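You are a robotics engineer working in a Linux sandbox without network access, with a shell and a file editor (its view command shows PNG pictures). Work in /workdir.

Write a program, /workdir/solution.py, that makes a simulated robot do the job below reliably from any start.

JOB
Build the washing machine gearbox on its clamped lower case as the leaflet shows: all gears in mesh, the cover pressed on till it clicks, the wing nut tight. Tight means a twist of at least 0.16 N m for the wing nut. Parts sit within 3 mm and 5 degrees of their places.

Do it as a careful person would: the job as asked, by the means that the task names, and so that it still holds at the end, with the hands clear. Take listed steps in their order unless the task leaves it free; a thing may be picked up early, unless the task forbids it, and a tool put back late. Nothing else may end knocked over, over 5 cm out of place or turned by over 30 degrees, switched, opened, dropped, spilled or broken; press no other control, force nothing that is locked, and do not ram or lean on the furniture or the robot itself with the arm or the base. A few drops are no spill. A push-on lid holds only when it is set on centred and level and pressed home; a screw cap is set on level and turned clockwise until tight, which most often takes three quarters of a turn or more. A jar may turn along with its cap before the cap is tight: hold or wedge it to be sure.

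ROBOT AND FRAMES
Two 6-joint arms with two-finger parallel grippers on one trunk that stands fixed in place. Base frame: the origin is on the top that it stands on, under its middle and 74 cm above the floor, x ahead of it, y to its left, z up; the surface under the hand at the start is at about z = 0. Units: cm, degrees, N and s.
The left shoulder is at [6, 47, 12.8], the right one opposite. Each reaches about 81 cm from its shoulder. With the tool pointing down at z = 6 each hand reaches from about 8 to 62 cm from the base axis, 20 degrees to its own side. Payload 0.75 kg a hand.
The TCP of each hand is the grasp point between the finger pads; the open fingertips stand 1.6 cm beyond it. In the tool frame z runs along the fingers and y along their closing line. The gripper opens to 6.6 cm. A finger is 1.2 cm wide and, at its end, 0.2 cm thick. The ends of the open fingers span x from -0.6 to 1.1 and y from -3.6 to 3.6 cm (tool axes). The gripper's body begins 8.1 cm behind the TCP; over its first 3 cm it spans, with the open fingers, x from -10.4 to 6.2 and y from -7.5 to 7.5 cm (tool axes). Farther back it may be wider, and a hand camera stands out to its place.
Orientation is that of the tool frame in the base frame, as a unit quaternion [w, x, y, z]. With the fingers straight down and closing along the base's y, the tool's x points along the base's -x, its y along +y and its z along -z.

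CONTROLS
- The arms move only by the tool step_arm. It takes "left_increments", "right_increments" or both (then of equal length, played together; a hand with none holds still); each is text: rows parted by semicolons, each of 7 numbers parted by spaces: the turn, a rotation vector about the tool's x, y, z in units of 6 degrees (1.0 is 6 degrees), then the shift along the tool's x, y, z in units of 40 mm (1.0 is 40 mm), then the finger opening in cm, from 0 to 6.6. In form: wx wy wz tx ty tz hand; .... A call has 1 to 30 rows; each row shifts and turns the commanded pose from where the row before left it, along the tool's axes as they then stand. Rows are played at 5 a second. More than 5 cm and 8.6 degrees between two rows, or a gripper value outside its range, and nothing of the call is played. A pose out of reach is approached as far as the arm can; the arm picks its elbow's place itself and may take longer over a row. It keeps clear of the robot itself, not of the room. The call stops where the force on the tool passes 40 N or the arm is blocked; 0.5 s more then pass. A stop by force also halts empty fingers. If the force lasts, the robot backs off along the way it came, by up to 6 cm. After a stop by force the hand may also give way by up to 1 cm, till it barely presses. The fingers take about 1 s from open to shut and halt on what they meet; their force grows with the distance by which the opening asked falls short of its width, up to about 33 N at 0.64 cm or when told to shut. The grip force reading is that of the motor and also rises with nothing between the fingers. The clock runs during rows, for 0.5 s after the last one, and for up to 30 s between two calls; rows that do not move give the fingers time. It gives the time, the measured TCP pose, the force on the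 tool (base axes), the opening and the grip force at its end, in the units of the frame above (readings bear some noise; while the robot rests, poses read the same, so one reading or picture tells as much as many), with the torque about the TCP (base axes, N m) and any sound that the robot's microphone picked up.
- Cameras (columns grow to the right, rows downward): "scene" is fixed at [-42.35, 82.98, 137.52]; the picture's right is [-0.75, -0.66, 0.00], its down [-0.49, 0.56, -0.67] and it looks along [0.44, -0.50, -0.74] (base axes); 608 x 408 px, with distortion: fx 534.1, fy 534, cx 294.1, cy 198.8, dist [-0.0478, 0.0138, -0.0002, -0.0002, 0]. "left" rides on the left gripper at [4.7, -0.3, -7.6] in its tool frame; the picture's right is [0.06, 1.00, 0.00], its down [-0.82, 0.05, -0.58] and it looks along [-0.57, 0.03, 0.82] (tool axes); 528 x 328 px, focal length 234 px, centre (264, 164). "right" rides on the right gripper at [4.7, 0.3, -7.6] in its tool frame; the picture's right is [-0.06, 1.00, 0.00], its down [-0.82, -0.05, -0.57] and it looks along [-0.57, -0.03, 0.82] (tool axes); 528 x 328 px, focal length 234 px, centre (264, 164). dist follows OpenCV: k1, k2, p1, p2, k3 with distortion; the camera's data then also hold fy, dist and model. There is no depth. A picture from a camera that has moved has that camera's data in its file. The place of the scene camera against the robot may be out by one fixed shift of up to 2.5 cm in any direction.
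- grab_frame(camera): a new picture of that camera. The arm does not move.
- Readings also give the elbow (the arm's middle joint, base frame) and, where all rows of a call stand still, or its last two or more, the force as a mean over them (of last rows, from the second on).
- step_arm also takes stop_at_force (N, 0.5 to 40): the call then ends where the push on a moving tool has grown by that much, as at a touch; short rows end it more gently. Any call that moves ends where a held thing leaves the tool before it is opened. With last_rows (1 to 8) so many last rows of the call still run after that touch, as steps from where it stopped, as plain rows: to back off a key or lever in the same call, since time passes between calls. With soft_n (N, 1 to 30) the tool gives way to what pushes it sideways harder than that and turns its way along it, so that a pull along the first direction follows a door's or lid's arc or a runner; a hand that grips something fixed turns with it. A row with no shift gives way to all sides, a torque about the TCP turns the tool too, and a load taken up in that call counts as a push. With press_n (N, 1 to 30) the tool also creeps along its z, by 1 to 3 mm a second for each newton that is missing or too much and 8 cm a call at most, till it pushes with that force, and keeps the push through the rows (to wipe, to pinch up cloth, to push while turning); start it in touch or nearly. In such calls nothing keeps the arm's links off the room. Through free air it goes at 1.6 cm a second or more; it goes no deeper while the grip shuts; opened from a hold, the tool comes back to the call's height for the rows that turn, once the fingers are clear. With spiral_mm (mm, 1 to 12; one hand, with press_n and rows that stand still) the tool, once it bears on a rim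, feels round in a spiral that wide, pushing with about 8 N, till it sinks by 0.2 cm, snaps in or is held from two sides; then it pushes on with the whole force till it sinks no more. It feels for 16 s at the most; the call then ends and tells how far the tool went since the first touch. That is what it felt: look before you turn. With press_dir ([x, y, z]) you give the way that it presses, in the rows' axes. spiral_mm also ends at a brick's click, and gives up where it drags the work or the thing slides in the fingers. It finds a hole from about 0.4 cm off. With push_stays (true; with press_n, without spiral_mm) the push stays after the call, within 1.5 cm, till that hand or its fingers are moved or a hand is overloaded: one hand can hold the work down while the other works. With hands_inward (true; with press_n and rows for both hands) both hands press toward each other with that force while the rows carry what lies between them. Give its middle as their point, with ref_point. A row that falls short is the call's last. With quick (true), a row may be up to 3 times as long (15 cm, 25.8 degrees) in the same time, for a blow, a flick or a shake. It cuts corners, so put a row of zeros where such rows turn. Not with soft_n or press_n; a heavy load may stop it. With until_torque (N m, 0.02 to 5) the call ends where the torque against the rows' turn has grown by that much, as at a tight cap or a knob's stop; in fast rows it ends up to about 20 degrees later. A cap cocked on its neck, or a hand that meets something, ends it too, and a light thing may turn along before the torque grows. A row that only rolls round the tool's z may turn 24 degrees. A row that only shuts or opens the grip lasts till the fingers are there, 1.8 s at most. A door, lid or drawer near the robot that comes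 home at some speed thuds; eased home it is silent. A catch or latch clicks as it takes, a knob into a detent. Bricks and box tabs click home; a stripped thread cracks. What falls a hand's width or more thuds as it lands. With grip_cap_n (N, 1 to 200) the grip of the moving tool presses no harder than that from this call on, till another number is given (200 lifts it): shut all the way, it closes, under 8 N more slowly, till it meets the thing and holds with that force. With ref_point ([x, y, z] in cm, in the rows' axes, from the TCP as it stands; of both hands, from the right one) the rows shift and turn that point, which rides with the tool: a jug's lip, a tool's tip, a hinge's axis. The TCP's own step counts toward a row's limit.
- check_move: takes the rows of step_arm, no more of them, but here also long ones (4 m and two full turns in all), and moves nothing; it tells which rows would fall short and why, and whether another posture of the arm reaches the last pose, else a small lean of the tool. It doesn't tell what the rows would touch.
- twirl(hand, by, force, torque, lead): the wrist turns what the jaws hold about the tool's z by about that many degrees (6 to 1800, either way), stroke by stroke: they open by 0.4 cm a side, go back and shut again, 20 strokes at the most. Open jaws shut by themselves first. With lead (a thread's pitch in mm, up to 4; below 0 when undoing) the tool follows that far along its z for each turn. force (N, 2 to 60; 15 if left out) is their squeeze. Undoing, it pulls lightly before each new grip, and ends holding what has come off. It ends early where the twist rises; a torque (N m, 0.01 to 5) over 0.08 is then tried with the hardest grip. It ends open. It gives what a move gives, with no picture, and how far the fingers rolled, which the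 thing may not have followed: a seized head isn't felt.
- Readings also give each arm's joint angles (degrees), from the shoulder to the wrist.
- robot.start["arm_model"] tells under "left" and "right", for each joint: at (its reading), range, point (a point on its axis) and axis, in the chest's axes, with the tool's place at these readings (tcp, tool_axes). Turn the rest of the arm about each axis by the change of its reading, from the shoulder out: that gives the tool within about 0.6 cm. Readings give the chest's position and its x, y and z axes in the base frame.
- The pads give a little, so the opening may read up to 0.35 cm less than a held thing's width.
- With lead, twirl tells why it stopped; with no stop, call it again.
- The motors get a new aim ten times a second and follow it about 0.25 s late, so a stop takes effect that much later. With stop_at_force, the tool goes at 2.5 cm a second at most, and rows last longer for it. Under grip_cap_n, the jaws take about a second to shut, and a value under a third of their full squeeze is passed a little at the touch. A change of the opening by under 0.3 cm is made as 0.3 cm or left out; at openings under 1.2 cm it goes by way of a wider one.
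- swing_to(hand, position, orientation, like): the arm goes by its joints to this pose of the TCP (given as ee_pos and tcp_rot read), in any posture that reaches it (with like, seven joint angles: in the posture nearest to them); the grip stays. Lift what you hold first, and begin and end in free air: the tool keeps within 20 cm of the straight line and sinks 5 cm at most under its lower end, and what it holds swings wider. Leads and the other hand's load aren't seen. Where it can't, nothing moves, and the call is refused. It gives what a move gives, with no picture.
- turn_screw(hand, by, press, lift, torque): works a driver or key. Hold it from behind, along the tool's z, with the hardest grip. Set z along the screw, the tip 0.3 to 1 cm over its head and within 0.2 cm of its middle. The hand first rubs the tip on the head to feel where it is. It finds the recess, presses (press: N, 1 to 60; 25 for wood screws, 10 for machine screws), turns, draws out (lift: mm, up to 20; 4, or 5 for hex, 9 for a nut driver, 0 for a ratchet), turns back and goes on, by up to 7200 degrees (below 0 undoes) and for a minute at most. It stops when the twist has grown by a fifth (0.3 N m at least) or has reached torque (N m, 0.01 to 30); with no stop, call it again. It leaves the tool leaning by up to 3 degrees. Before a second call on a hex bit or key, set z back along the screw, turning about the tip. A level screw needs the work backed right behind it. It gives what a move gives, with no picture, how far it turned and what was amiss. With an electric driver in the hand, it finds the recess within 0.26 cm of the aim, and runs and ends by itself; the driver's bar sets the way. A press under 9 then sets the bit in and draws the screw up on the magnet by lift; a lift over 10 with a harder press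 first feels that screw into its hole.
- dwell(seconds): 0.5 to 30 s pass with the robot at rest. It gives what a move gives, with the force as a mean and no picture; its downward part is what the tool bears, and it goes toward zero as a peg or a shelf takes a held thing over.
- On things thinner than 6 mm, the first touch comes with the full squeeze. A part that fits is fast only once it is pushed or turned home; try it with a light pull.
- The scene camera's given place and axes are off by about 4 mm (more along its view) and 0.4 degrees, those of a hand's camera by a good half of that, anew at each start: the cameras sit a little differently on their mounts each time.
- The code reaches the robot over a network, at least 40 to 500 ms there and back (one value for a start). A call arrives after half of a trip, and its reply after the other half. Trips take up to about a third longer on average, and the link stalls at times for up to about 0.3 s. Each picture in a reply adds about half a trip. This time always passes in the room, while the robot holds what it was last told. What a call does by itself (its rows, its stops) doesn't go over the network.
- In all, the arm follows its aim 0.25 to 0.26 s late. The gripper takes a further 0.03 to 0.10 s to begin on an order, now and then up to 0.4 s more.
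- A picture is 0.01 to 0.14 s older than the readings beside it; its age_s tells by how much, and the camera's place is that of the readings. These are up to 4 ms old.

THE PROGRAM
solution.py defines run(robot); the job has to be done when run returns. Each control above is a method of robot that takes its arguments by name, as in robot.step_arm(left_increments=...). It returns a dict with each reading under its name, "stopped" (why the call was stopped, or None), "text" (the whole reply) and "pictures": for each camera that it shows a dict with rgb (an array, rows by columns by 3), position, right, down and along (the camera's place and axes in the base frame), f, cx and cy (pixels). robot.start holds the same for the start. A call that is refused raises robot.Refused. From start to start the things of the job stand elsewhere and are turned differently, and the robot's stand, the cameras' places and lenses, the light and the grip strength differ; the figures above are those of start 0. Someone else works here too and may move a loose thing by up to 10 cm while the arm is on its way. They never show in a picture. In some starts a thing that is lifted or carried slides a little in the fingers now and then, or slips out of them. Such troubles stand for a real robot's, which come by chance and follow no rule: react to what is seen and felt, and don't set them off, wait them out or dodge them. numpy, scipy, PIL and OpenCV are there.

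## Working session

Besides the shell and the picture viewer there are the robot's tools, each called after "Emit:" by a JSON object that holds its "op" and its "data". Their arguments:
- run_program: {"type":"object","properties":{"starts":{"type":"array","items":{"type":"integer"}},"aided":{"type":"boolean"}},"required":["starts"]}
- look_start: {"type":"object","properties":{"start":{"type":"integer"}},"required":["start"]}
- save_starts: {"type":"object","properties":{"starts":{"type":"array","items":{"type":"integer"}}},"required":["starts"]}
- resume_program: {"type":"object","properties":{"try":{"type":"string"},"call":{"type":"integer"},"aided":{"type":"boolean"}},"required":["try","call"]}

Start 0 reads:
t: 0.0
left_ee_pos: [34.31, 8.93, 23.26]
left_tcp_rot: [-0.003, 0.001, 1.0, 0.004]
left_contact_force: [-0.5, -0.2, 0.4]
left_wrist_torque: [0.01, -0.03, 0.02]
left_width: 6.59
left_grip_force: 0.0
left_joint angles: [53.3, 25.4, 0.0, 53.2, 0.0, 102.0, 53.2]
left_elbow: [16.91, 32.31, 37.31]
right_ee_pos: [30.79, -17.64, 29.37]
right_tcp_rot: [-0.003, 0.0, 1.0, -0.004]
right_contact_force: [0.1, 0.5, 0.0]
right_wrist_torque: [0.02, 0.03, 0.03]
right_width: 6.59
right_grip_force: 0.0
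right_joint angles: [49.8, 7.1, 0.0, 68.4, 0.0, 105.1, 49.7]
right_elbow: [12.2, -39.7, 41.8]
chest position: [0.0, -0.03, 12.79]
chest axes: [[1.0, -0.0002, 0.0], [0.0002, 1.0, 0.0], [0.0, 0.0, 1.0]]
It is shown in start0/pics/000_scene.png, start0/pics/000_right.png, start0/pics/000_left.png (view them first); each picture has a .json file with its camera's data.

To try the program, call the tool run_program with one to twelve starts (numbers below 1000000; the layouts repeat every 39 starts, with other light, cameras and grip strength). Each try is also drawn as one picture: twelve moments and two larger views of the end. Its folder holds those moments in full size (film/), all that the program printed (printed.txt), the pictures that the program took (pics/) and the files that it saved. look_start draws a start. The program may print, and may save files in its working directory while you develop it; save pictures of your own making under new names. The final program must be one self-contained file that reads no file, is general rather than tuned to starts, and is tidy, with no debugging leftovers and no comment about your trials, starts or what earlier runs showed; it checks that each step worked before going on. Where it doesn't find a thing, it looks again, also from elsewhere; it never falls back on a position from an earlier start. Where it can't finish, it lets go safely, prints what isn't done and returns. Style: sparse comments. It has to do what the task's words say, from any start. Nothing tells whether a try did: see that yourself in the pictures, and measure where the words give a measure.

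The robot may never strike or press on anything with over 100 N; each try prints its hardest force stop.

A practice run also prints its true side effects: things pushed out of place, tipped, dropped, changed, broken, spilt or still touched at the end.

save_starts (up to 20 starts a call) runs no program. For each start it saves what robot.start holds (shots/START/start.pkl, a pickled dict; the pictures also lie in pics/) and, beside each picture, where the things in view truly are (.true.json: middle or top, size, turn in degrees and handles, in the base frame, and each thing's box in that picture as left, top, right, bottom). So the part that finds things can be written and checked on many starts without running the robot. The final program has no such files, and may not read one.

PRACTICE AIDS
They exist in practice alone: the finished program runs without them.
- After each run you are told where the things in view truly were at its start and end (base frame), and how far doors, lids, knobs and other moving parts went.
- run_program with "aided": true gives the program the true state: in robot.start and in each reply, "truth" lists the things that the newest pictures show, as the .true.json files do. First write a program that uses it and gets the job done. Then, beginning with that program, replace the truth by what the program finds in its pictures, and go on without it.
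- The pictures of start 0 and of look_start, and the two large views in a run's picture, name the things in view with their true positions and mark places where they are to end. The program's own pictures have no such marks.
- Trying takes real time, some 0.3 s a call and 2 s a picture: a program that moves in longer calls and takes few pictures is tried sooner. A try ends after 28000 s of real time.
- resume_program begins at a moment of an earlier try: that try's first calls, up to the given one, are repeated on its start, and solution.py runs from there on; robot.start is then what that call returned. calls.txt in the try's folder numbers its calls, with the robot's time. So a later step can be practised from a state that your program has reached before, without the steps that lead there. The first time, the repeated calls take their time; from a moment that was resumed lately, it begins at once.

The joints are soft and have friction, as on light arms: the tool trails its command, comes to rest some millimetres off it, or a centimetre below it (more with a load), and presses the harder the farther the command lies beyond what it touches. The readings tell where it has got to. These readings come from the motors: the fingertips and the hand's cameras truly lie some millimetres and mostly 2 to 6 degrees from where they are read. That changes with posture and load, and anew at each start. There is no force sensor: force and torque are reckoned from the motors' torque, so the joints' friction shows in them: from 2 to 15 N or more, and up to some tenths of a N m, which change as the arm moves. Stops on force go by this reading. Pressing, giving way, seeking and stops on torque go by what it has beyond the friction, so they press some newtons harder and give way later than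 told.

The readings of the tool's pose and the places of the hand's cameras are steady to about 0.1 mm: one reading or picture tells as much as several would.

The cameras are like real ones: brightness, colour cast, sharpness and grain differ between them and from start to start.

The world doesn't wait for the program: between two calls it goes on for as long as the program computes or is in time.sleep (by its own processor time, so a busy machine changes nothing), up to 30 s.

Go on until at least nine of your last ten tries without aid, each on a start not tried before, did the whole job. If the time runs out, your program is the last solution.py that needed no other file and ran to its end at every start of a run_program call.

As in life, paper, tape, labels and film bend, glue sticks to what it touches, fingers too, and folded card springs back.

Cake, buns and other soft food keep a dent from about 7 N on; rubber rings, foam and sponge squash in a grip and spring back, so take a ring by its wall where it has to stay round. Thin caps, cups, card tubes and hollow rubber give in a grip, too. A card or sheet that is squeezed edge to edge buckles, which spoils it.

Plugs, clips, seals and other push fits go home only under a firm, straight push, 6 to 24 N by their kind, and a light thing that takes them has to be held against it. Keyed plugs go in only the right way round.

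```bash
cd /workdir && ls -laR . | head -50 && cat start0/pics/*.json; nproc; free -g; python3 -c "import cv2, scipy, numpy; print(cv2.__version__, scipy.__version__, numpy.__version__)"; python3 --version
```

```text
.:
total 16
drwxr-xr-x  4 agent agent 4096 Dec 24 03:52 .
drwxr-xr-x 22 root  root  4096 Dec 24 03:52 ..
drwxr-xr-x  2 agent agent 4096 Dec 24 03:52 pics
drwxr-xr-x  3 agent agent 4096 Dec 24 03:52 start0

./pics:
total 8
drwxr-xr-x 2 agent agent 4096 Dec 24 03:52 .
drwxr-xr-x 4 agent agent 4096 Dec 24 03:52 ..

./start0:
total 12
drwxr-xr-x 3 agent agent 4096 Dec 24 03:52 .
drwxr-xr-x 4 agent agent 4096 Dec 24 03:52 ..
drwxr-xr-x 2 agent agent 4096 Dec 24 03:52 pics

./start0/pics:
total 840
drwxr-xr-x 2 agent agent   4096 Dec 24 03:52 .
drwxr-xr-x 3 agent agent   4096 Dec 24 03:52 ..
-rw-r--r-- 1 agent agent    194 Jan  1  1970 000_left.json
-rw-r--r-- 1 agent agent 270840 Jan  1  1970 000_left.png
-rw-r--r-- 1 agent agent    197 Jan  1  1970 000_right.json
-rw-r--r-- 1 agent agent 239091 Jan  1  1970 000_right.png
-rw-r--r-- 1 agent agent    278 Jan  1  1970 000_scene.json
-rw-r--r-- 1 agent agent 322490 Jan  1  1970 000_scene.png
{"position": [29.71, 8.58, 30.81], "right": [-0.0586, 0.9983, 0.0097], "down": [0.8205, 0.0426, 0.5701], "along": [0.5686, 0.0414, -0.8216], "f": 233.7, "cx": 264.0, "cy": 164.0, "age_s": 0.022}{"position": [26.11, -17.32, 37.01], "right": [0.0585, 0.9982, -0.0088], "down": [0.8201, -0.043, 0.5707], "along": [0.5693, -0.0406, -0.8211], "f": 233.7, "cx": 264.0, "cy": 164.0, "age_s": 0.017}{"position": [-42.35, 82.98, 137.52], "right": [-0.7529, -0.6582, 0.0], "down": [-0.4894, 0.5598, -0.6687], "along": [0.4401, -0.5034, -0.7435], "f": 534.1, "cx": 294.1, "cy": 198.8, "fy": 534.0, "dist": [-0.0478, 0.0138, -0.0002, -0.0002, 0],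 "model": "radial", "age_s": 0.085}2
               total        used        free      shared  buff/cache   available
Mem:               3           0           3           0           0           3
Swap:              0           0           0
4.12.0 1.16.1 2.3.5
Python 3.13.15
```

View /workdir/start0/pics/000_scene.png

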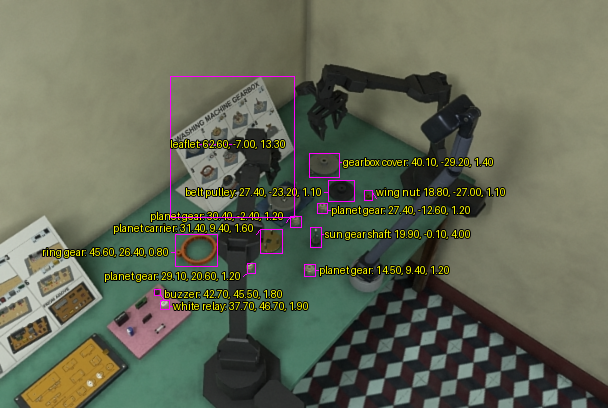

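View /workdir/start0/pics/000_right.png

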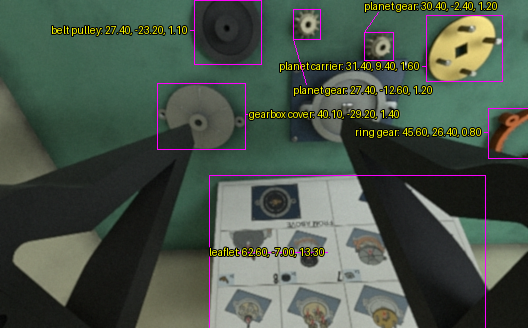

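View /workdir/start0/pics/000_left.png

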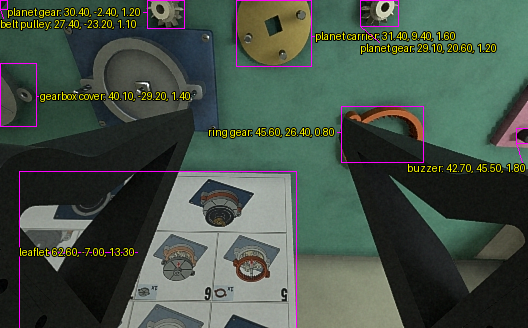

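Emit:
{"op": "save_starts", "data": {"starts": [0,1,2,3,4,5,6,7,8,9,10,11,12,13,14,15,16,17,18,19]}}

```text
shots/0: start.pkl, pics/000_scene.true.json, pics/000_right.true.json, pics/000_left.true.json
shots/1: start.pkl, pics/000_scene.true.json, pics/000_right.true.json, pics/000_left.true.json
shots/2: start.pkl, pics/000_scene.true.json, pics/000_right.true.json, pics/000_left.true.json
shots/3: start.pkl, pics/000_scene.true.json, pics/000_right.true.json, pics/000_left.true.json
shots/4: start.pkl, pics/000_scene.true.json, pics/000_right.true.json, pics/000_left.true.json
shots/5: start.pkl, pics/000_scene.true.json, pics/000_right.true.json, pics/000_left.true.json
shots/6: start.pkl, pics/000_scene.true.json, pics/000_right.true.json, pics/000_left.true.json
shots/7: start.pkl, pics/000_scene.true.json, pics/000_right.true.json, pics/000_left.true.json
shots/8: start.pkl, pics/000_scene.true.json, pics/000_right.true.json, pics/000_left.true.json
shots/9: start.pkl, pics/000_scene.true.json, pics/000_right.true.json, pics/000_left.true.json
shots/10: start.pkl, pics/000_scene.true.json, pics/000_right.true.json, pics/000_left.true.json
shots/11: start.pkl, pics/000_scene.true.json, pics/000_right.true.json, pics/000_left.true.json
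shots/12: start.pkl, pics/000_scene.true.json, pics/000_right.true.json, pics/000_left.true.json
shots/13: start.pkl, pics/000_scene.true.json, pics/000_right.true.json, pics/000_left.true.json
shots/14: start.pkl, pics/000_scene.true.json, pics/000_right.true.json, pics/000_left.true.json
shots/15: start.pkl, pics/000_scene.true.json, pics/000_right.true.json, pics/000_left.true.json
shots/16: start.pkl, pics/000_scene.true.json, pics/000_right.true.json, pics/000_left.true.json
shots/17: start.pkl, pics/000_scene.true.json, pics/000_right.true.json, pics/000_left.true.json
shots/18: start.pkl, pics/000_scene.true.json, pics/000_right.true.json, pics/000_left.true.json
shots/19: start.pkl, pics/000_scene.true.json, pics/000_right.true.json, pics/000_left.true.json
```

```bash
cd /workdir && ls -R shots | head -30; cat shots/0/pics/*scene.true.json
```

```text
shots:
0
1
10
11
12
13
14
15
16
17
18
19
2
3
4
5
6
7
8
9

shots/0:
pics
start.pkl

shots/0/pics:
000_left.json
000_left.png
000_left.true.json
{"time_s": 0.0, "things": [{"name": "planet carrier", "centre": [31.4, 9.4, 1.6], "size": [8.4, 8.4, 3.1], "yaw": -66.0, "tilt": 0, "foot_top_z": [0.0, 3.1], "box": [260, 229, 282, 253]}, {"name": "planet gear", "centre": [29.1, 20.6, 1.2], "size": [3.4, 3.4, 2.4], "yaw": -68.0, "tilt": 0, "foot_top_z": [0.0, 2.4], "box": [247, 263, 255, 273]}, {"name": "planet gear", "centre": [30.4, -2.4, 1.2], "size": [3.4, 3.4, 2.4], "yaw": -14.0, "tilt": 0, "foot_top_z": [0.0, 2.4], "box": [290, 216, 301, 227]}, {"name": "planet gear", "centre": [14.5, 9.4, 1.2], "size": [3.4, 3.4, 2.4], "yaw": 40.0, "tilt": 0, "foot_top_z": [0.0, 2.4], "box": [304, 264, 315, 276]}, {"name": "planet gear", "centre": [27.4, -12.6, 1.2], "size": [3.4, 3.4, 2.4], "yaw": 21.0, "tilt": 0, "foot_top_z": [0.0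, 2.4], "box": [317, 203, 327, 213]}, {"name": "sun gear shaft", "centre": [19.9, -0.1, 4.0], "size": [3.4, 3.4, 8.0], "yaw": -171.0, "tilt": 0, "foot_top_z": [0.0, 8.0], "box": [310, 227, 321, 247]}, {"name": "ring gear", "centre": [45.6, 26.4, 0.8], "size": [14.4, 10.8, 1.6], "yaw": 55.0, "tilt": 0, "foot_top_z": [0.0, 1.6], "box": [175, 234, 217, 266]}, {"name": "belt pulley", "centre": [27.4, -23.2, 1.1], "size": [9.0, 8.6, 2.2], "yaw": -93.0, "tilt": 0, "foot_top_z": [0.0, 2.2], "box": [328, 180, 354, 201]}, {"name": "gearbox cover", "centre": [40.1, -29.2, 1.4], "size": [14.4, 11.0, 2.7], "yaw": -98.0, "tilt": 0, "foot_top_z": [0.0, 2.7], "box": [309, 153, 339, 177]}, {"name": "wing nut", "centre": [18.8, -27.0, 1.1], "size": [4.2, 1.7, 2.2], "yaw": -15.0, "tilt": 0, "foot_top_z": [0.0, 2.2], "box": [364, 190, 372, 200]}, {"name": "leaflet", "centre": [62.6, -7.0, 13.3], "size": [42.0, 19.3, 26.5], "yaw": -88.0, "tilt": 0, "foot_top_z": [0.0, 26.5], "box": [170, 76, 294, 217]}, {"name": "buzzer", "centre": [42.7, 45.5, 1.8], "size": [1.6, 1.6, 2.0], "yaw": -90.0, "tilt": 0, "foot_top_z": [0.8, 2.8], "box": [154, 289, 160, 295]}, {"name": "white relay", "centre": [37.7, 46.7, 1.9], "size": [1.9, 1.6, 2.2], "yaw": -90.0, "tilt": 0, "foot_top_z": [0.8, 3.0], "box": [160, 300, 169, 309]}]}
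```

```bash
cd /workdir && python3 -c "
import pickle, json, numpy as np
s=pickle.load(open('shots/0/start.pkl','rb'))
for k,v in s.items():
    if k=='pictures':
        for c,p in v.items(): print(c,{a:(b if a!='rgb' else b.shape) for a,b in p.items()})
    else: print(k,':',v)
"; cat shots/0/pics/000_left.true.json; echo;  cat shots/0/pics/000_right.true.json
```

```text
stopped : None
text : t: 0.0
left_ee_pos: [34.31, 8.93, 23.26]
left_tcp_rot: [-0.003, 0.001, 1.0, 0.004]
left_contact_force: [-0.5, -0.2, 0.4]
left_wrist_torque: [0.01, -0.03, 0.02]
left_width: 6.59
left_grip_force: 0.0
left_joint angles: [53.3, 25.4, 0.0, 53.2, 0.0, 102.0, 53.2]
left_elbow: [16.91, 32.31, 37.31]
right_ee_pos: [30.79, -17.64, 29.37]
right_tcp_rot: [-0.003, 0.0, 1.0, -0.004]
right_contact_force: [0.1, 0.5, 0.0]
right_wrist_torque: [0.02, 0.03, 0.03]
right_width: 6.59
right_grip_force: 0.0
right_joint angles: [49.8, 7.1, 0.0, 68.4, 0.0, 105.1, 49.7]
right_elbow: [12.2, -39.7, 41.8]
chest position: [0.0, -0.03, 12.79]
chest axes: [[1.0, -0.0002, 0.0], [0.0002, 1.0, 0.0], [0.0, 0.0, 1.0]]
t : 0.0
left_ee_pos : [34.31, 8.93, 23.26]
left_tcp_rot : [-0.003, 0.001, 1.0, 0.004]
left_contact_force : [-0.5, -0.2, 0.4]
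left_wrist_torque : [0.01, -0.03, 0.02]
left_width : 6.59
left_grip_force : 0.0
left_joint angles : [53.3, 25.4, 0.0, 53.2, 0.0, 102.0, 53.2]
left_elbow : [16.91, 32.31, 37.31]
right_ee_pos : [30.79, -17.64, 29.37]
right_tcp_rot : [-0.003, 0.0, 1.0, -0.004]
right_contact_force : [0.1, 0.5, 0.0]
right_wrist_torque : [0.02, 0.03, 0.03]
right_width : 6.59
right_grip_force : 0.0
right_joint angles : [49.8, 7.1, 0.0, 68.4, 0.0, 105.1, 49.7]
right_elbow : [12.2, -39.7, 41.8]
chest position : [0.0, -0.03, 12.79]
chest axes : [[1.0, -0.0002, 0.0], [0.0002, 1.0, 0.0], [0.0, 0.0, 1.0]]
scene {'position': array([-42.35,  82.98, 137.52]), 'right': array([-0.7529, -0.6582,  0.    ]), 'down': array([-0.4894,  0.5598, -0.6687]), 'along': array([ 0.4401, -0.5034, -0.7435]), 'f': 534.1, 'cx': 294.1, 'cy': 198.8, 'fy': 534.0, 'dist': array([-0.0478,  0.0138, -0.0002, -0.0002,  0.    ]), 'model': 'radial', 'age_s': 0.085, 'rgb': (408, 608, 3)}
right {'position': array([ 26.11, -17.32,  37.01]), 'right': array([ 0.0585,  0.9982, -0.0088]), 'down': array([ 0.8201, -0.043 ,  0.5707]), 'along': array([ 0.5693, -0.0406, -0.8211]), 'f': 233.7, 'cx': 264.0, 'cy': 164.0, 'age_s': 0.017, 'rgb': (328, 528, 3)}
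left {'position': array([29.71,  8.58, 30.81]), 'right': array([-0.0586,  0.9983,  0.0097]), 'down': array([0.8205, 0.0426, 0.5701]), 'along': array([ 0.5686,  0.0414, -0.8216]), 'f': 233.7, 'cx': 264.0, 'cy': 164.0, 'age_s': 0.022, 'rgb': (328, 528, 3)}
arm_model : {'left': {'at': [53.34, 25.44, 0.0, 53.23, 0.03, 102.01, 53.23], 'range': [[-175.0, 175.0], [-104.0, 70.0], [0.0, 0.0], [2.0, 178.0], [-175.0, 175.0], [-105.0, 126.0], [-175.0, 175.0]], 'point': [[6.0, 47.0, -4.8], [6.0, 47.0, 0.0], [6.0, 47.0, 0.0], [16.9, 32.35, 24.54], [28.61, 16.62, 28.47], [34.47, 8.75, 30.43], [34.39, 8.85, 19.96]], 'axis': [[0.0, 0.0, -1.0], [0.8022, 0.597, 0.0], [0.0, 0.0, 0.0], [0.8022, 0.597, 0.0], [-0.5854, 0.7866, -0.1964], [0.8023, 0.5969, -0.0006], [0.0075, -0.0092, 0.9999]], 'slides': [False, False, False, False, False, False, False], 'tcp': [34.32, 8.93, 10.46], 'tool_axes': [[-1.0, 0.0013, 0.0067], [0.0014, 1.0, 0.0091], [-0.0067, 0.0092, -0.9999]]}, 'right': {'at': [49.85, 7.07, 0.0, 68.44, -0.01, 105.09, 49.74], 'range': [[-175.0, 175.0], [-104.0, 70.0], [0.0, 0.0], [2.0, 178.0], [-175.0, 175.0], [-105.0, 126.0], [-175.0, 175.0]], 'point': [[6.0, -47.0, -4.8], [6.0, -47.0, 0.0], [6.0, -47.0, 0.0], [12.19, -39.66, 29.04], [24.68, -24.86, 34.05], [30.92, -17.46, 36.55], [30.85, -17.55, 26.07]], 'axis': [[0.0, 0.0, 1.0], [-0.7644, 0.6448, 0.0], [0.0, 0.0, 0.0], [-0.7644, 0.6448, 0.0], [0.6243, 0.7401, 0.2501], [-0.7643, 0.6448, -0.0002], [-0.0066, -0.0082, -0.9999]], 'slides': [False, False, False, False, False, False, False], 'tcp': [30.8, -17.62, 16.57], 'tool_axes': [[-1.0, -0.001, 0.0058], [-0.0011, 1.0, -0.0082], [-0.0058, -0.0082, -0.9999]]}}
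{"time_s": 0.0, "things": [{"name": "planet carrier", "centre": [31.4, 9.4, 1.6], "size": [8.4, 8.4, 3.1], "yaw": -66.0, "tilt": 0, "foot_top_z": [0.0, 3.1], "box": [236, 0, 311, 66]}, {"name": "planet gear", "centre": [29.1, 20.6, 1.2], "size": [3.4, 3.4, 2.4], "yaw": -68.0, "tilt": 0, "foot_top_z": [0.0, 2.4], "box": [360, 0, 398, 26]}, {"name": "planet gear", "centre": [30.4, -2.4, 1.2], "size": [3.4, 3.4, 2.4], "yaw": -14.0, "tilt": 0, "foot_top_z": [0.0, 2.4], "box": [147, 0, 184, 28]}, {"name": "planet gear", "centre": [14.5, 9.4, 1.2], "size": [3.4, 3.4, 2.4], "yaw": 40.0, "tilt": 0, "foot_top_z": [0.0, 2.4]}, {"name": "planet gear", "centre": [27.4, -12.6, 1.2], "size": [3.4, 3.4, 2.4], "yaw": 21.0, "tilt": 0, "foot_top_z": [0.0, 2.4]}, {"name": "sun gear shaft", "centre": [19.9, -0.1, 4.0], "size": [3.4, 3.4, 8.0], "yaw": -171.0, "tilt": 0, "foot_top_z": [0.0, 8.0]}, {"name": "ring gear", "centre": [45.6, 26.4, 0.8], "size": [14.4, 10.8, 1.6], "yaw": 55.0, "tilt": 0, "foot_top_z": [0.0, 1.6], "box": [341, 106, 423, 162]}, {"name": "belt pulley", "centre": [27.4, -23.2, 1.1], "size": [9.0, 8.6, 2.2], "yaw": -93.0, "tilt": 0, "foot_top_z": [0.0, 2.2], "box": [0, 0, 7, 9]}, {"name": "gearbox cover", "centre": [40.1, -29.2, 1.4], "size": [14.4, 11.0, 2.7], "yaw": -98.0, "tilt": 0, "foot_top_z": [0.0, 2.7], "box": [0, 63, 36, 126]}, {"name": "wing nut", "centre": [18.8, -27.0, 1.1], "size": [4.2, 1.7, 2.2], "yaw": -15.0, "tilt": 0, "foot_top_z": [0.0, 2.2]}, {"name": "leaflet", "centre": [62.6, -7.0, 13.3], "size": [42.0, 19.3, 26.5], "yaw": -88.0, "tilt": 0, "foot_top_z": [0.0, 26.5], "box": [19, 171, 296, 328]}, {"name": "buzzer", "centre": [42.7, 45.5, 1.8], "size": [1.6, 1.6, 2.0], "yaw": -90.0, "tilt": 0, "foot_top_z": [0.8, 2.8], "box": [516, 128, 528, 143]}, {"name":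 "white relay", "centre": [37.7, 46.7, 1.9], "size": [1.9, 1.6, 2.2], "yaw": -90.0, "tilt": 0, "foot_top_z": [0.8, 3.0]}]}
{"time_s": 0.0, "things": [{"name": "planet carrier", "centre": [31.4, 9.4, 1.6], "size": [8.4, 8.4, 3.1], "yaw": -66.0, "tilt": 0, "foot_top_z": [0.0, 3.1], "box": [426, 15, 502, 81]}, {"name": "planet gear", "centre": [29.1, 20.6, 1.2], "size": [3.4, 3.4, 2.4], "yaw": -68.0, "tilt": 0, "foot_top_z": [0.0, 2.4]}, {"name": "planet gear", "centre": [30.4, -2.4, 1.2], "size": [3.4, 3.4, 2.4], "yaw": -14.0, "tilt": 0, "foot_top_z": [0.0, 2.4], "box": [364, 32, 393, 60]}, {"name": "planet gear", "centre": [14.5, 9.4, 1.2], "size": [3.4, 3.4, 2.4], "yaw": 40.0, "tilt": 0, "foot_top_z": [0.0, 2.4]}, {"name": "planet gear", "centre": [27.4, -12.6, 1.2], "size": [3.4, 3.4, 2.4], "yaw": 21.0, "tilt": 0, "foot_top_z": [0.0, 2.4], "box": [293, 9, 320, 39]}, {"name": "sun gear shaft", "centre": [19.9, -0.1, 4.0], "size": [3.4, 3.4, 8.0], "yaw": -171.0, "tilt": 0, "foot_top_z": [0.0, 8.0]}, {"name": "ring gear", "centre": [45.6, 26.4, 0.8], "size": [14.4, 10.8, 1.6], "yaw": 55.0, "tilt": 0, "foot_top_z": [0.0, 1.6], "box": [488, 108, 528, 158]}, {"name": "belt pulley", "centre": [27.4, -23.2, 1.1], "size": [9.0, 8.6, 2.2], "yaw": -93.0, "tilt": 0, "foot_top_z": [0.0, 2.2], "box": [194, 0, 261, 64]}, {"name": "gearbox cover", "centre": [40.1, -29.2, 1.4], "size": [14.4, 11.0, 2.7], "yaw": -98.0, "tilt": 0, "foot_top_z": [0.0, 2.7], "box": [157, 83, 245, 149]}, {"name": "wing nut", "centre": [18.8, -27.0, 1.1], "size": [4.2, 1.7, 2.2], "yaw": -15.0, "tilt": 0, "foot_top_z": [0.0, 2.2]}, {"name": "leaflet", "centre": [62.6, -7.0, 13.3], "size": [42.0, 19.3, 26.5], "yaw": -88.0, "tilt": 0, "foot_top_z": [0.0, 26.5], "box": [209, 175, 485, 328]}, {"name": "buzzer", "centre":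 [42.7, 45.5, 1.8], "size": [1.6, 1.6, 2.0], "yaw": -90.0, "tilt": 0, "foot_top_z": [0.8, 2.8]}, {"name": "white relay", "centre": [37.7, 46.7, 1.9], "size": [1.9, 1.6, 2.2], "yaw": -90.0, "tilt": 0, "foot_top_z": [0.8, 3.0]}]}
```

```bash
cd /workdir && mkdir -p tmp && python3 -c "
import cv2, numpy as np
ims=[cv2.imread(f'shots/{i}/pics/000_scene.png') for i in range(12)]
rows=[np.hstack(ims[i:i+3]) for i in range(0,12,3)]
cv2.imwrite('tmp/a.png',np.vstack(rows))
"
```

```text
(no output)
```

View /workdir/tmp/a.png

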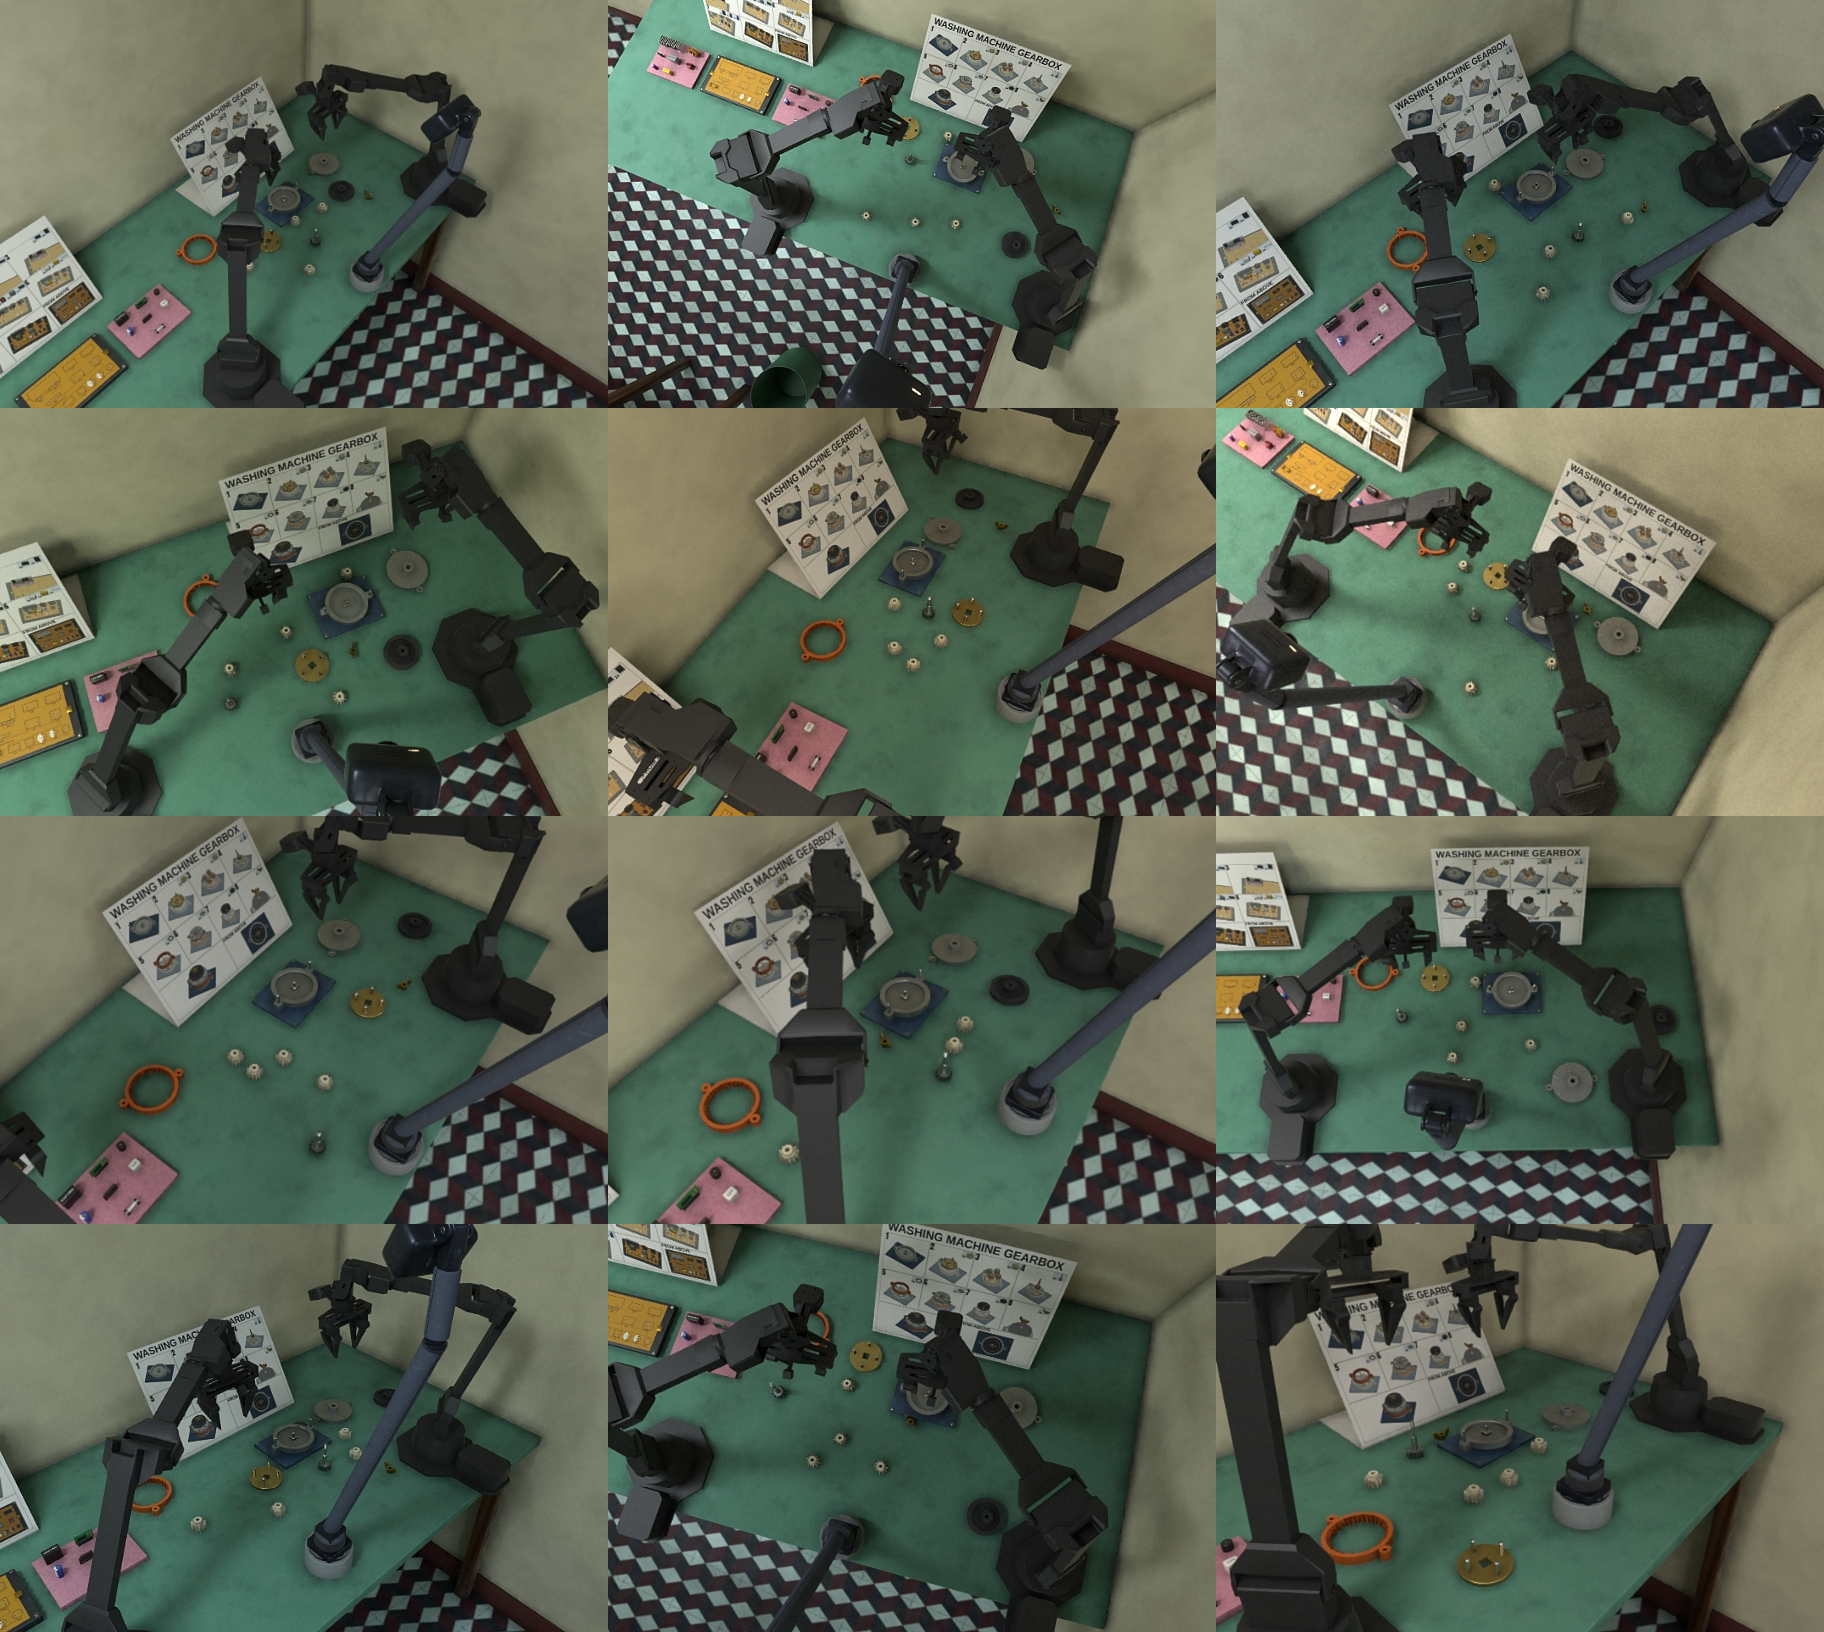

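```bash
cd /workdir && cat > tmp/lay.py <<'E'
import json, pickle, glob, numpy as np
for i in range(39):
    try: s=pickle.load(open(f'shots/{i}/start.pkl','rb'))
    except: continue
    th={}
    for c in ['scene','left','right']:
        for t in json.load(open(f'shots/{i}/pics/000_{c}.true.json'))['things']:
            th[(t['name'],tuple(t['centre']))]=t
    print(i,'L',s['left_ee_pos'],'R',s['right_ee_pos'],'sc',s['scene']['position'],s['scene']['f'],s['left']['f'],s['right']['f'],s['scene']['rgb'].shape,s['left']['rgb'].shape, s['chest position'])
    print('    ',' | '.join(f"{t['name'].split()[0][:4]+t['name'].split()[-1][:2]} {t['centre'][0]:.0f},{t['centre'][1]:.0f},{t['foot_top_z'][0]} y{t['yaw']:.0f}" for t in th.values() if t['name'] in('planet carrier','planet gear','sun gear shaft','ring gear','belt pulley','gearbox cover','wing nut','leaflet')))
    if i<20: print('     ',set((t['name'],tuple(t['size'])) for t in th.values() if t['name'] in('planet carrier','planet gear','sun gear shaft','ring gear','belt pulley','gearbox cover','wing nut')) if i<2 else '', set(t['name'] for t in th.values()) if i<2 else '')
E
python3 tmp/lay.py
```

```text
Traceback (most recent call last):
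  File "/workdir/tmp/lay.py", line 9, in <module>
    print(i,'L',s['left_ee_pos'],'R',s['right_ee_pos'],'sc',s['scene']['position'],s['scene']['f'],s['left']['f'],s['right']['f'],s['scene']['rgb'].shape,s['left']['rgb'].shape, s['chest position'])
                                                            ~^^^^^^^^^
KeyError: 'scene'
```

Emit:
{"op": "look_start", "data": {"start": 6}}

```text
t: 0.0
left_ee_pos: [39.6, 47.04, 23.14]
left_tcp_rot: [-0.004, 0.0, 1.0, 0.002]
left_contact_force: [-0.3, 0.4, 0.0]
left_wrist_torque: [0.02, -0.04, -0.01]
left_width: 6.6
left_grip_force: 0.1
left_joint angles: [0.0, -4.1, 0.0, 94.2, -0.2, 90.5, 0.0]
left_elbow: [9.81, 46.99, 43.2]
right_ee_pos: [35.79, -29.06, 23.4]
right_tcp_rot: [-0.002, -0.001, 1.0, -0.003]
right_contact_force: [0.3, -0.1, 1.2]
right_wrist_torque: [-0.03, 0.0, 0.03]
right_width: 6.6
right_grip_force: 0.1
right_joint angles: [31.2, -1.9, 0.0, 91.2, -0.2, 91.2, 31.1]
right_elbow: [10.18, -44.39, 43.0]
chest position: [-0.01, -0.01, 12.79]
chest axes: [[1.0, -0.0002, 0.0], [0.0002, 1.0, 0.0], [0.0, 0.0, 1.0]]
pictures: runs/002_start6/pics/000_scene.png, runs/002_start6/pics/000_right.png, runs/002_start6/pics/000_left.png
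```

```bash
cd /workdir && sed -i "s/    th={}/    th={}; s.update(s['pictures'])/" tmp/lay.py && python3 tmp/lay.py
```

```text
0 L [34.31, 8.93, 23.26] R [30.79, -17.64, 29.37] sc [-42.35  82.98 137.52] 534.1 233.7 233.7 (408, 608, 3) (328, 528, 3) [0.0, -0.03, 12.79]
     planca 31,9,0.0 y-66 | plange 29,21,0.0 y-68 | plange 30,-2,0.0 y-14 | plange 14,9,0.0 y40 | plange 27,-13,0.0 y21 | sunsh 20,-0,0.0 y-171 | ringge 46,26,0.0 y55 | beltpu 27,-23,0.0 y-93 | gearco 40,-29,0.0 y-98 | wingnu 19,-27,0.0 y-15 | leafle 63,-7,0.0 y-88
      {('gearbox cover', (14.4, 11.0, 2.7)), ('wing nut', (4.2, 1.7, 2.2)), ('planet carrier', (8.4, 8.4, 3.1)), ('sun gear shaft', (3.4, 3.4, 8.0)), ('belt pulley', (9.0, 8.6, 2.2)), ('ring gear', (14.4, 10.8, 1.6)), ('planet gear', (3.4, 3.4, 2.4))} {'planet carrier', 'white relay', 'belt pulley', 'gearbox cover', 'planet gear', 'wing nut', 'leaflet', 'buzzer', 'ring gear', 'sun gear shaft'}
1 L [29.64, 19.54, 30.15] R [34.76, -6.9, 23.14] sc [  5.59   2.75 110.6 ] 329.7 233.7 233.7 (408, 608, 3) (328, 528, 3) [-0.01, -0.01, 12.81]
     planca 45,17,0.0 y95 | plange 20,-10,0.0 y-31 | plange 11,18,0.0 y34 | plange 15,2,0.0 y160 | plange 47,2,0.0 y26 | sunsh 34,12,0.0 y57 | ringge 54,32,0.0 y-108 | beltpu 20,-31,0.0 y173 | gearco 47,-23,0.0 y-96 | wingnu 37,-41,0.0 y-121 | leafle 65,-1,0.0 y-90
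      {('gearbox cover', (14.4, 11.0, 2.7)), ('wing nut', (4.2, 1.7, 2.2)), ('planet carrier', (8.4, 8.4, 3.1)), ('sun gear shaft', (3.4, 3.4, 8.0)), ('belt pulley', (9.0, 8.6, 2.2)), ('ring gear', (14.4, 10.8, 1.6)), ('planet gear', (3.4, 3.4, 2.4))} {'planet carrier', 'white relay', 'rectifier module', 'belt pulley', 'gearbox cover', 'planet gear', 'wing nut', 'leaflet', 'buzzer', 'ring gear', 'sun gear shaft', 'control card', 'ceramic fuse'}
2 L [36.1, 26.62, 26.68] R [28.7, -4.32, 27.39] sc [-24.11  60.02 121.69] 534.1 233.7 233.7 (408, 608, 3) (328, 528, 3) [0.01, 0.0, 12.81]
     planca 36,18,0.0 y169 | plange 22,6,0.0 y-46 | plange 15,15,0.0 y108 | plange 15,-17,0.0 y92 | plange 48,2,0.0 y53 | sunsh 20,-3,0.0 y140 | ringge 48,32,0.0 y162 | beltpu 41,-40,0.0 y-130 | gearco 36,-23,0.0 y75 | wingnu 14,-23,0.0 y-51
       
3 L [29.03, 1.23, 23.07] R [30.91, -37.17, 32.13] sc [-11.29   7.5  131.32] 534.1 233.7 233.7 (408, 608, 3) (328, 528, 3) [-0.0, 0.01, 12.79]
     planca 17,-7,0.0 y21 | plange 7,-10,0.0 y127 | plange 28,-4,0.0 y-81 | plange 24,12,0.0 y138 | plange 37,-25,0.0 y-138 | sunsh 16,15,0.0 y112 | ringge 43,12,0.0 y-21 | beltpu 12,-29,0.0 y-165 | gearco 32,-40,0.0 y8 | wingnu 17,-18,0.0 y158 | leafle 54,-21,0.0 y-90
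       
4 L [39.67, 46.96, 26.2] R [38.1, -39.56, 26.62] sc [ 1.93 54.83 97.69] 471.4 233.7 233.7 (408, 608, 3) (328, 528, 3) [0.0, 0.0, 12.81]
     planca 19,-18,0.0 y96 | plange 22,-7,0.0 y-151 | plange 31,0,0.0 y17 | plange 25,2,0.0 y95 | plange 37,-12,0.0 y-135 | sunsh 28,-13,0.0 y78 | ringge 48,6,0.0 y80 | beltpu 35,-60,0.0 y55 | gearco 37,-42,0.0 y139 | wingnu 22,-52,0.0 y6
       
5 L [34.77, 6.81, 23.23] R [30.55, -17.98, 28.84] sc [-12.4  -40.13 137.73] 534.1 233.7 233.7 (408, 608, 3) (328, 528, 3) [0.01, 0.0, 12.79]
     planca 42,1,0.0 y82 | plange 32,10,0.0 y72 | plange 39,11,0.0 y-69 | plange 29,-25,0.0 y99 | plange 12,-12,0.0 y-146 | sunsh 28,-1,0.0 y111 | ringge 42,23,0.0 y-4 | beltpu 26,-39,0.0 y-24 | gearco 46,-36,0.0 y-90 | wingnu 48,-25,0.0 y-127 | leafle 64,-23,0.0 y-91
       
6 L [39.6, 47.04, 23.14] R [35.79, -29.06, 23.4] sc [-9.17 42.64 99.03] 534.1 233.7 233.7 (408, 608, 3) (328, 528, 3) [-0.01, -0.01, 12.79]
     planca 23,-28,0.0 y107 | plange 30,-4,0.0 y104 | plange 33,2,0.0 y-176 | plange 38,1,0.0 y-154 | plange 19,-4,0.0 y-92 | sunsh 12,8,0.0 y168 | ringge 47,18,0.0 y70 | beltpu 26,-58,0.0 y-99 | gearco 40,-43,0.0 y-73 | wingnu 18,-38,0.0 y61
       
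7 L [34.81, 6.63, 23.13] R [31.66, -15.95, 27.26] sc [-6.82 52.23 80.07] 496.3 233.7 233.7 (408, 608, 3) (328, 528, 3) [-0.0, 0.01, 12.8]
     planca 41,4,0.0 y84 | plange 33,14,0.0 y-18 | plange 19,-12,0.0 y-117 | plange 30,31,0.0 y-175 | plange 18,-6,0.0 y-45 | sunsh 17,2,0.0 y-136 | ringge 46,29,0.0 y-178 | beltpu 16,-27,0.0 y75 | gearco 33,-33,0.0 y-116 | wingnu 31,1,0.0 y153 | leafle 59,-9,0.0 y-90
       
8 L [32.49, 14.13, 23.26] R [34.43, -8.5, 23.18] sc [-26.51  -9.66 141.76] 534.1 233.7 233.7 (408, 608, 3) (328, 528, 3) [-0.01, 0.01, 12.82]
     planca 39,11,0.0 y0 | plange 37,-1,0.0 y-177 | plange 24,3,0.0 y-27 | plange 18,-16,0.0 y152 | plange 14,5,0.0 y-114 | sunsh 26,20,0.0 y-128 | ringge 41,29,0.0 y88 | beltpu 25,-53,0.0 y47 | gearco 7,-27,0.0 y-80 | wingnu 43,-30,0.0 y130 | leafle 59,-11,0.0 y-90
       
9 L [28.96, 1.77, 23.11] R [28.96, -33.8, 26.68] sc [-50.53  56.95  90.13] 534.1 233.7 233.7 (408, 608, 3) (328, 528, 3) [-0.0, -0.0, 12.8]
     planca 28,-7,0.0 y-142 | plange 27,-34,0.0 y-79 | plange 19,-30,0.0 y39 | plange 26,15,0.0 y-125 | plange 18,-1,0.0 y30 | sunsh 21,-20,0.0 y-161 | ringge 42,18,0.0 y165 | beltpu 31,-57,0.0 y95 | gearco 37,-40,0.0 y-94 | wingnu 9,-32,0.0 y170 | leafle 58,-14,0.0 y-90
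       
10 L [32.33, 14.56, 23.26] R [33.48, -11.63, 23.25] sc [  9.49 -10.74 107.84] 432.9 233.7 233.7 (408, 608, 3) (328, 528, 3) [0.01, 0.0, 12.79]
     planca 45,7,0.0 y-93 | plange 36,10,0.0 y75 | plange 15,12,0.0 y11 | plange 18,-4,0.0 y-39 | plange 22,7,0.0 y156 | sunsh 30,26,0.0 y122 | ringge 48,24,0.0 y-113 | beltpu 13,-32,0.0 y-143 | gearco 41,-33,0.0 y-102 | wingnu 31,-8,0.0 y-128 | leafle 62,-14,0.0 y-90
       
11 L [30.61, 17.9, 28.27] R [33.32, -11.99, 23.24] sc [-37.94  62.82  54.53] 510.7 233.7 233.7 (408, 608, 3) (328, 528, 3) [0.01, -0.0, 12.8]
     planca 3,21,0.0 y170 | plange 33,19,0.0 y94 | plange 19,-11,0.0 y22 | plange 15,2,0.0 y74 | plange 16,10,0.0 y-100 | sunsh 36,8,0.0 y-29 | ringge 21,30,0.0 y7 | beltpu 23,-48,0.0 y120 | gearco 23,-26,0.0 y104 | wingnu 37,-1,0.0 y87 | leafle 54,-8,0.0 y-92
       
12 L [29.0, 1.8, 23.11] R [30.42, -28.78, 33.32] sc [-24.53  82.59 140.58] 534.1 233.7 233.7 (408, 608, 3) (328, 528, 3) [-0.0, -0.0, 12.8]
     planca 43,-3,0.0 y150 | plange 29,20,0.0 y22 | plange 29,-8,0.0 y-153 | plange 18,-14,0.0 y-18 | plange 48,-23,0.0 y-18 | sunsh 29,4,0.0 y36 | ringge 45,23,0.0 y168 | beltpu 31,-44,0.0 y91 | gearco 44,-38,0.0 y85 | wingnu 25,-20,0.0 y-81 | leafle 63,-23,0.0 y-90
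       
13 L [33.08, 12.72, 27.39] R [36.35, -20.69, 23.33] sc [ -2.36 -43.62  88.18] 462.0 233.7 233.7 (408, 608, 3) (328, 528, 3) [0.01, -0.0, 12.8]
     planca 33,3,0.0 y-83 | plange 24,-23,0.0 y-13 | plange 22,-3,0.0 y157 | plange 24,10,0.0 y-150 | plange 16,10,0.0 y-20 | sunsh 32,15,0.0 y-79 | ringge 48,24,0.0 y-51 | beltpu 21,-13,0.0 y-5 | gearco 10,-29,0.0 y109 | wingnu 42,-7,0.0 y-128 | leafle 60,-10,0.0 y-89
       
14 L [34.42, 8.41, 23.18] R [31.66, -15.84, 23.31] sc [-22.44  58.18  68.46] 534.1 233.7 233.7 (408, 608, 3) (328, 528, 3) [-0.01, 0.01, 12.8]
     planca 41,7,0.0 y-85 | plange 18,-16,0.0 y-58 | plange 22,6,0.0 y109 | plange 23,-4,0.0 y107 | plange 39,-18,0.0 y-25 | sunsh 26,28,0.0 y-162 | ringge 42,28,0.0 y-35 | beltpu 17,-31,0.0 y151 | gearco 44,-34,0.0 y-83 | wingnu 13,-1,0.0 y167 | leafle 63,-7,0.0 y-88
       
15 L [34.65, 7.38, 23.17] R [31.51, -16.22, 26.51] sc [  4.41 -25.73 102.56] 442.7 233.7 233.7 (408, 608, 3) (328, 528, 3) [-0.0, 0.0, 12.81]
     planca 46,-0,0.0 y0 | plange 30,-10,0.0 y-144 | plange 17,1,0.0 y42 | plange 29,-29,0.0 y-64 | plange 33,8,0.0 y151 | sunsh 31,1,0.0 y29 | ringge 57,16,0.0 y25 | beltpu 19,-32,0.0 y2 | gearco 41,-40,0.0 y-97 | wingnu 23,-20,0.0 y176 | leafle 63,-15,0.0 y-94
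       
16 L [37.29, 25.96, 23.33] R [27.31, -9.75, 27.81] sc [-18.33  40.22  87.1 ] 496.6 233.7 233.7 (408, 608, 3) (328, 528, 3) [0.01, 0.0, 12.82]
     planca 45,10,0.0 y-86 | plange 33,17,0.0 y-37 | plange 22,2,0.0 y-53 | plange 46,-19,0.0 y164 | plange 18,18,0.0 y72 | sunsh 27,14,0.0 y68 | ringge 51,30,0.0 y79 | beltpu 43,-34,0.0 y87 | gearco 30,-25,0.0 y-103 | wingnu 31,5,0.0 y26
       
17 L [34.1, 9.57, 23.19] R [34.49, -23.72, 25.67] sc [-39.15  52.45 105.12] 534.1 233.7 233.7 (408, 608, 3) (328, 528, 3) [-0.0, 0.0, 12.8]
     planca 47,7,0.0 y-76 | plange 37,27,0.0 y20 | plange 21,-22,0.0 y153 | plange 34,2,0.0 y161 | plange 30,17,0.0 y-130 | ringge 20,2,0.0 y-70 | beltpu 39,-43,0.0 y83 | gearco 44,-27,0.0 y-71 | wingnu 15,-14,0.0 y44 | leafle 64,-8,0.0 y-89
       
18 L [31.91, 15.56, 25.4] R [33.26, -12.37, 23.32] sc [-14.28  19.66 141.13] 534.1 233.7 233.7 (408, 608, 3) (328, 528, 3) [0.01, -0.01, 12.8]
     planca 17,-6,0.0 y97 | plange 37,7,0.0 y142 | plange 25,22,0.0 y26 | plange 28,-26,0.0 y164 | plange 50,-11,0.0 y-111 | sunsh 30,12,0.0 y52 | ringge 48,23,0.0 y-16 | beltpu 49,-44,0.0 y-151 | gearco 42,-25,0.0 y-111 | wingnu 17,-36,0.0 y-178 | leafle 65,-8,0.0 y-88
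       
19 L [33.54, 11.35, 23.23] R [31.37, -16.49, 28.4] sc [ -7.87   5.85 102.4 ] 398.0 233.7 233.7 (408, 608, 3) (328, 528, 3) [0.0, -0.0, 12.82]
     planca 14,9,0.0 y-121 | plange 17,-6,0.0 y117 | plange 27,8,0.0 y-63 | plange 48,-9,0.0 y151 | plange 24,-16,0.0 y164 | sunsh 44,1,0.0 y-77 | ringge 46,18,0.0 y-97 | beltpu 38,-44,0.0 y-115 | gearco 37,-28,0.0 y-161 | wingnu 28,-41,0.0 y66 | leafle 63,-16,0.0 y-87
       
```

View /workdir/runs/002_start6/pics/000_scene.png

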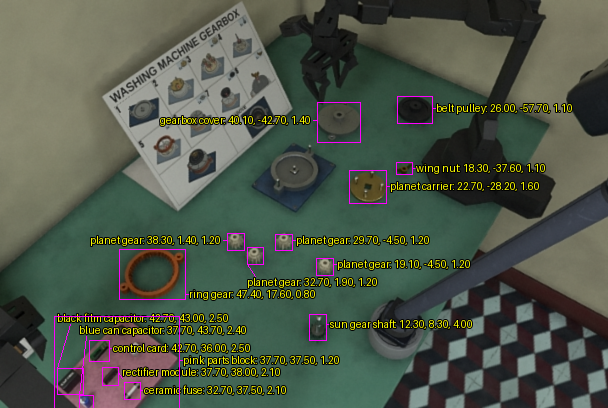

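```bash
cd /workdir && mkdir -p dev && cat > dev/explib.py <<'E'
import pickle, time
import numpy as np
from scipy.spatial.transform import Rotation as Rot

LOG = []

def q2R(q):
    return Rot.from_quat([q[1], q[2], q[3], q[0]]).as_matrix()

def R2q(R):
    x, y, z, w = Rot.from_matrix(R).as_quat()
    return [w, x, y, z]

def Rz(d): return Rot.from_euler('z', d, degrees=True).as_matrix()
def Ry(d): return Rot.from_euler('y', d, degrees=True).as_matrix()
def Rx(d): return Rot.from_euler('x', d, degrees=True).as_matrix()
DOWN = np.diag([-1., 1., -1.])

def down(yaw=0, pitch=0):
    return Rz(yaw) @ Ry(-pitch) @ DOWN

def pose(r, h):
    return np.array(r[h + '_ee_pos'], float), q2R(r[h + '_tcp_rot'])

def rows_between(p0, R0, p1, R1, w, step=3.0, turn=7.0):
    rv = Rot.from_matrix(R0.T @ R1).as_rotvec()
    n = int(max(1, np.ceil(np.linalg.norm(p1 - p0) / step), np.ceil(np.degrees(np.linalg.norm(rv)) / turn)))
    out = []
    R = R0
    for i in range(n):
        d = R.T @ (p1 - p0) / n
        out.append(list(np.degrees(rv) / n / 6) + list(d / 4) + [w])
        R = R @ Rot.from_rotvec(rv / n).as_matrix()
    return out

def txt(rows):
    return '; '.join(' '.join('%.5f' % v for v in r) for r in rows)

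def show(tag, r, h):
    p, R = pose(r, h)
    print(tag, 't', r['t'], 'p', np.round(p, 2), 'rot', np.round(Rot.from_matrix(R @ DOWN.T).as_euler('ZYX', degrees=True), 2), 'F', r[h + '_contact_force'], 'T', r[h+'_wrist_torque'], 'w', r[h + '_width'], r[h+'_grip_force'], 'q', r[h + '_joint angles'], 'stop', r['stopped'], list(r['pictures']) if r.get('pictures') else '')
E
cat > dev/e1.py <<'E'
def run(robot):
    print([a for a in dir(robot) if not a.startswith('_')])
    r = robot.start
    h = 'right'
    def go(p1, R1, w=6.6, h='right', **k):
        nonlocal r
        p0, R0 = pose(r, h)
        rows = rows_between(p0, R0, np.array(p1, float), R1, w)
        r = robot.step_arm(**{h + '_increments': txt(rows)}, **k)
        show('go %s' % (p1,), r, h)
        return r
    show('start', r, h)
    go([30, 35, 25], down(), h='left')
    print(r['text']); print(r.keys())
    for i in range(3):
        r = robot.step_arm(right_increments='0 0 0 0 0 0 6.6'); show('zero', r, h)
    for i in range(4):
        r = robot.step_arm(right_increments='0 0 0 0.025 0 0 6.6'); show('1mm', r, h)
    for y in (-20, -11, -3, 6):
        for x, z in ((47, 27), (43, 20), (40, 14)):
            go([x, y, z], down(0, 50))
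            g = robot.grab_frame(camera='right')
        go([40, y, 25], down(0, 50))
    print(g['text'], g.keys())
    g = robot.dwell(seconds=0.5); print(g['text'], g.keys())
    g = robot.check_move(right_increments='0 0 0 0 0 -1 6.6; 0 0 0 0 0 20 6.6'); print(g['text'], g.keys())
E
cat dev/explib.py dev/e1.py > solution.py
```

```text
(no output)
```

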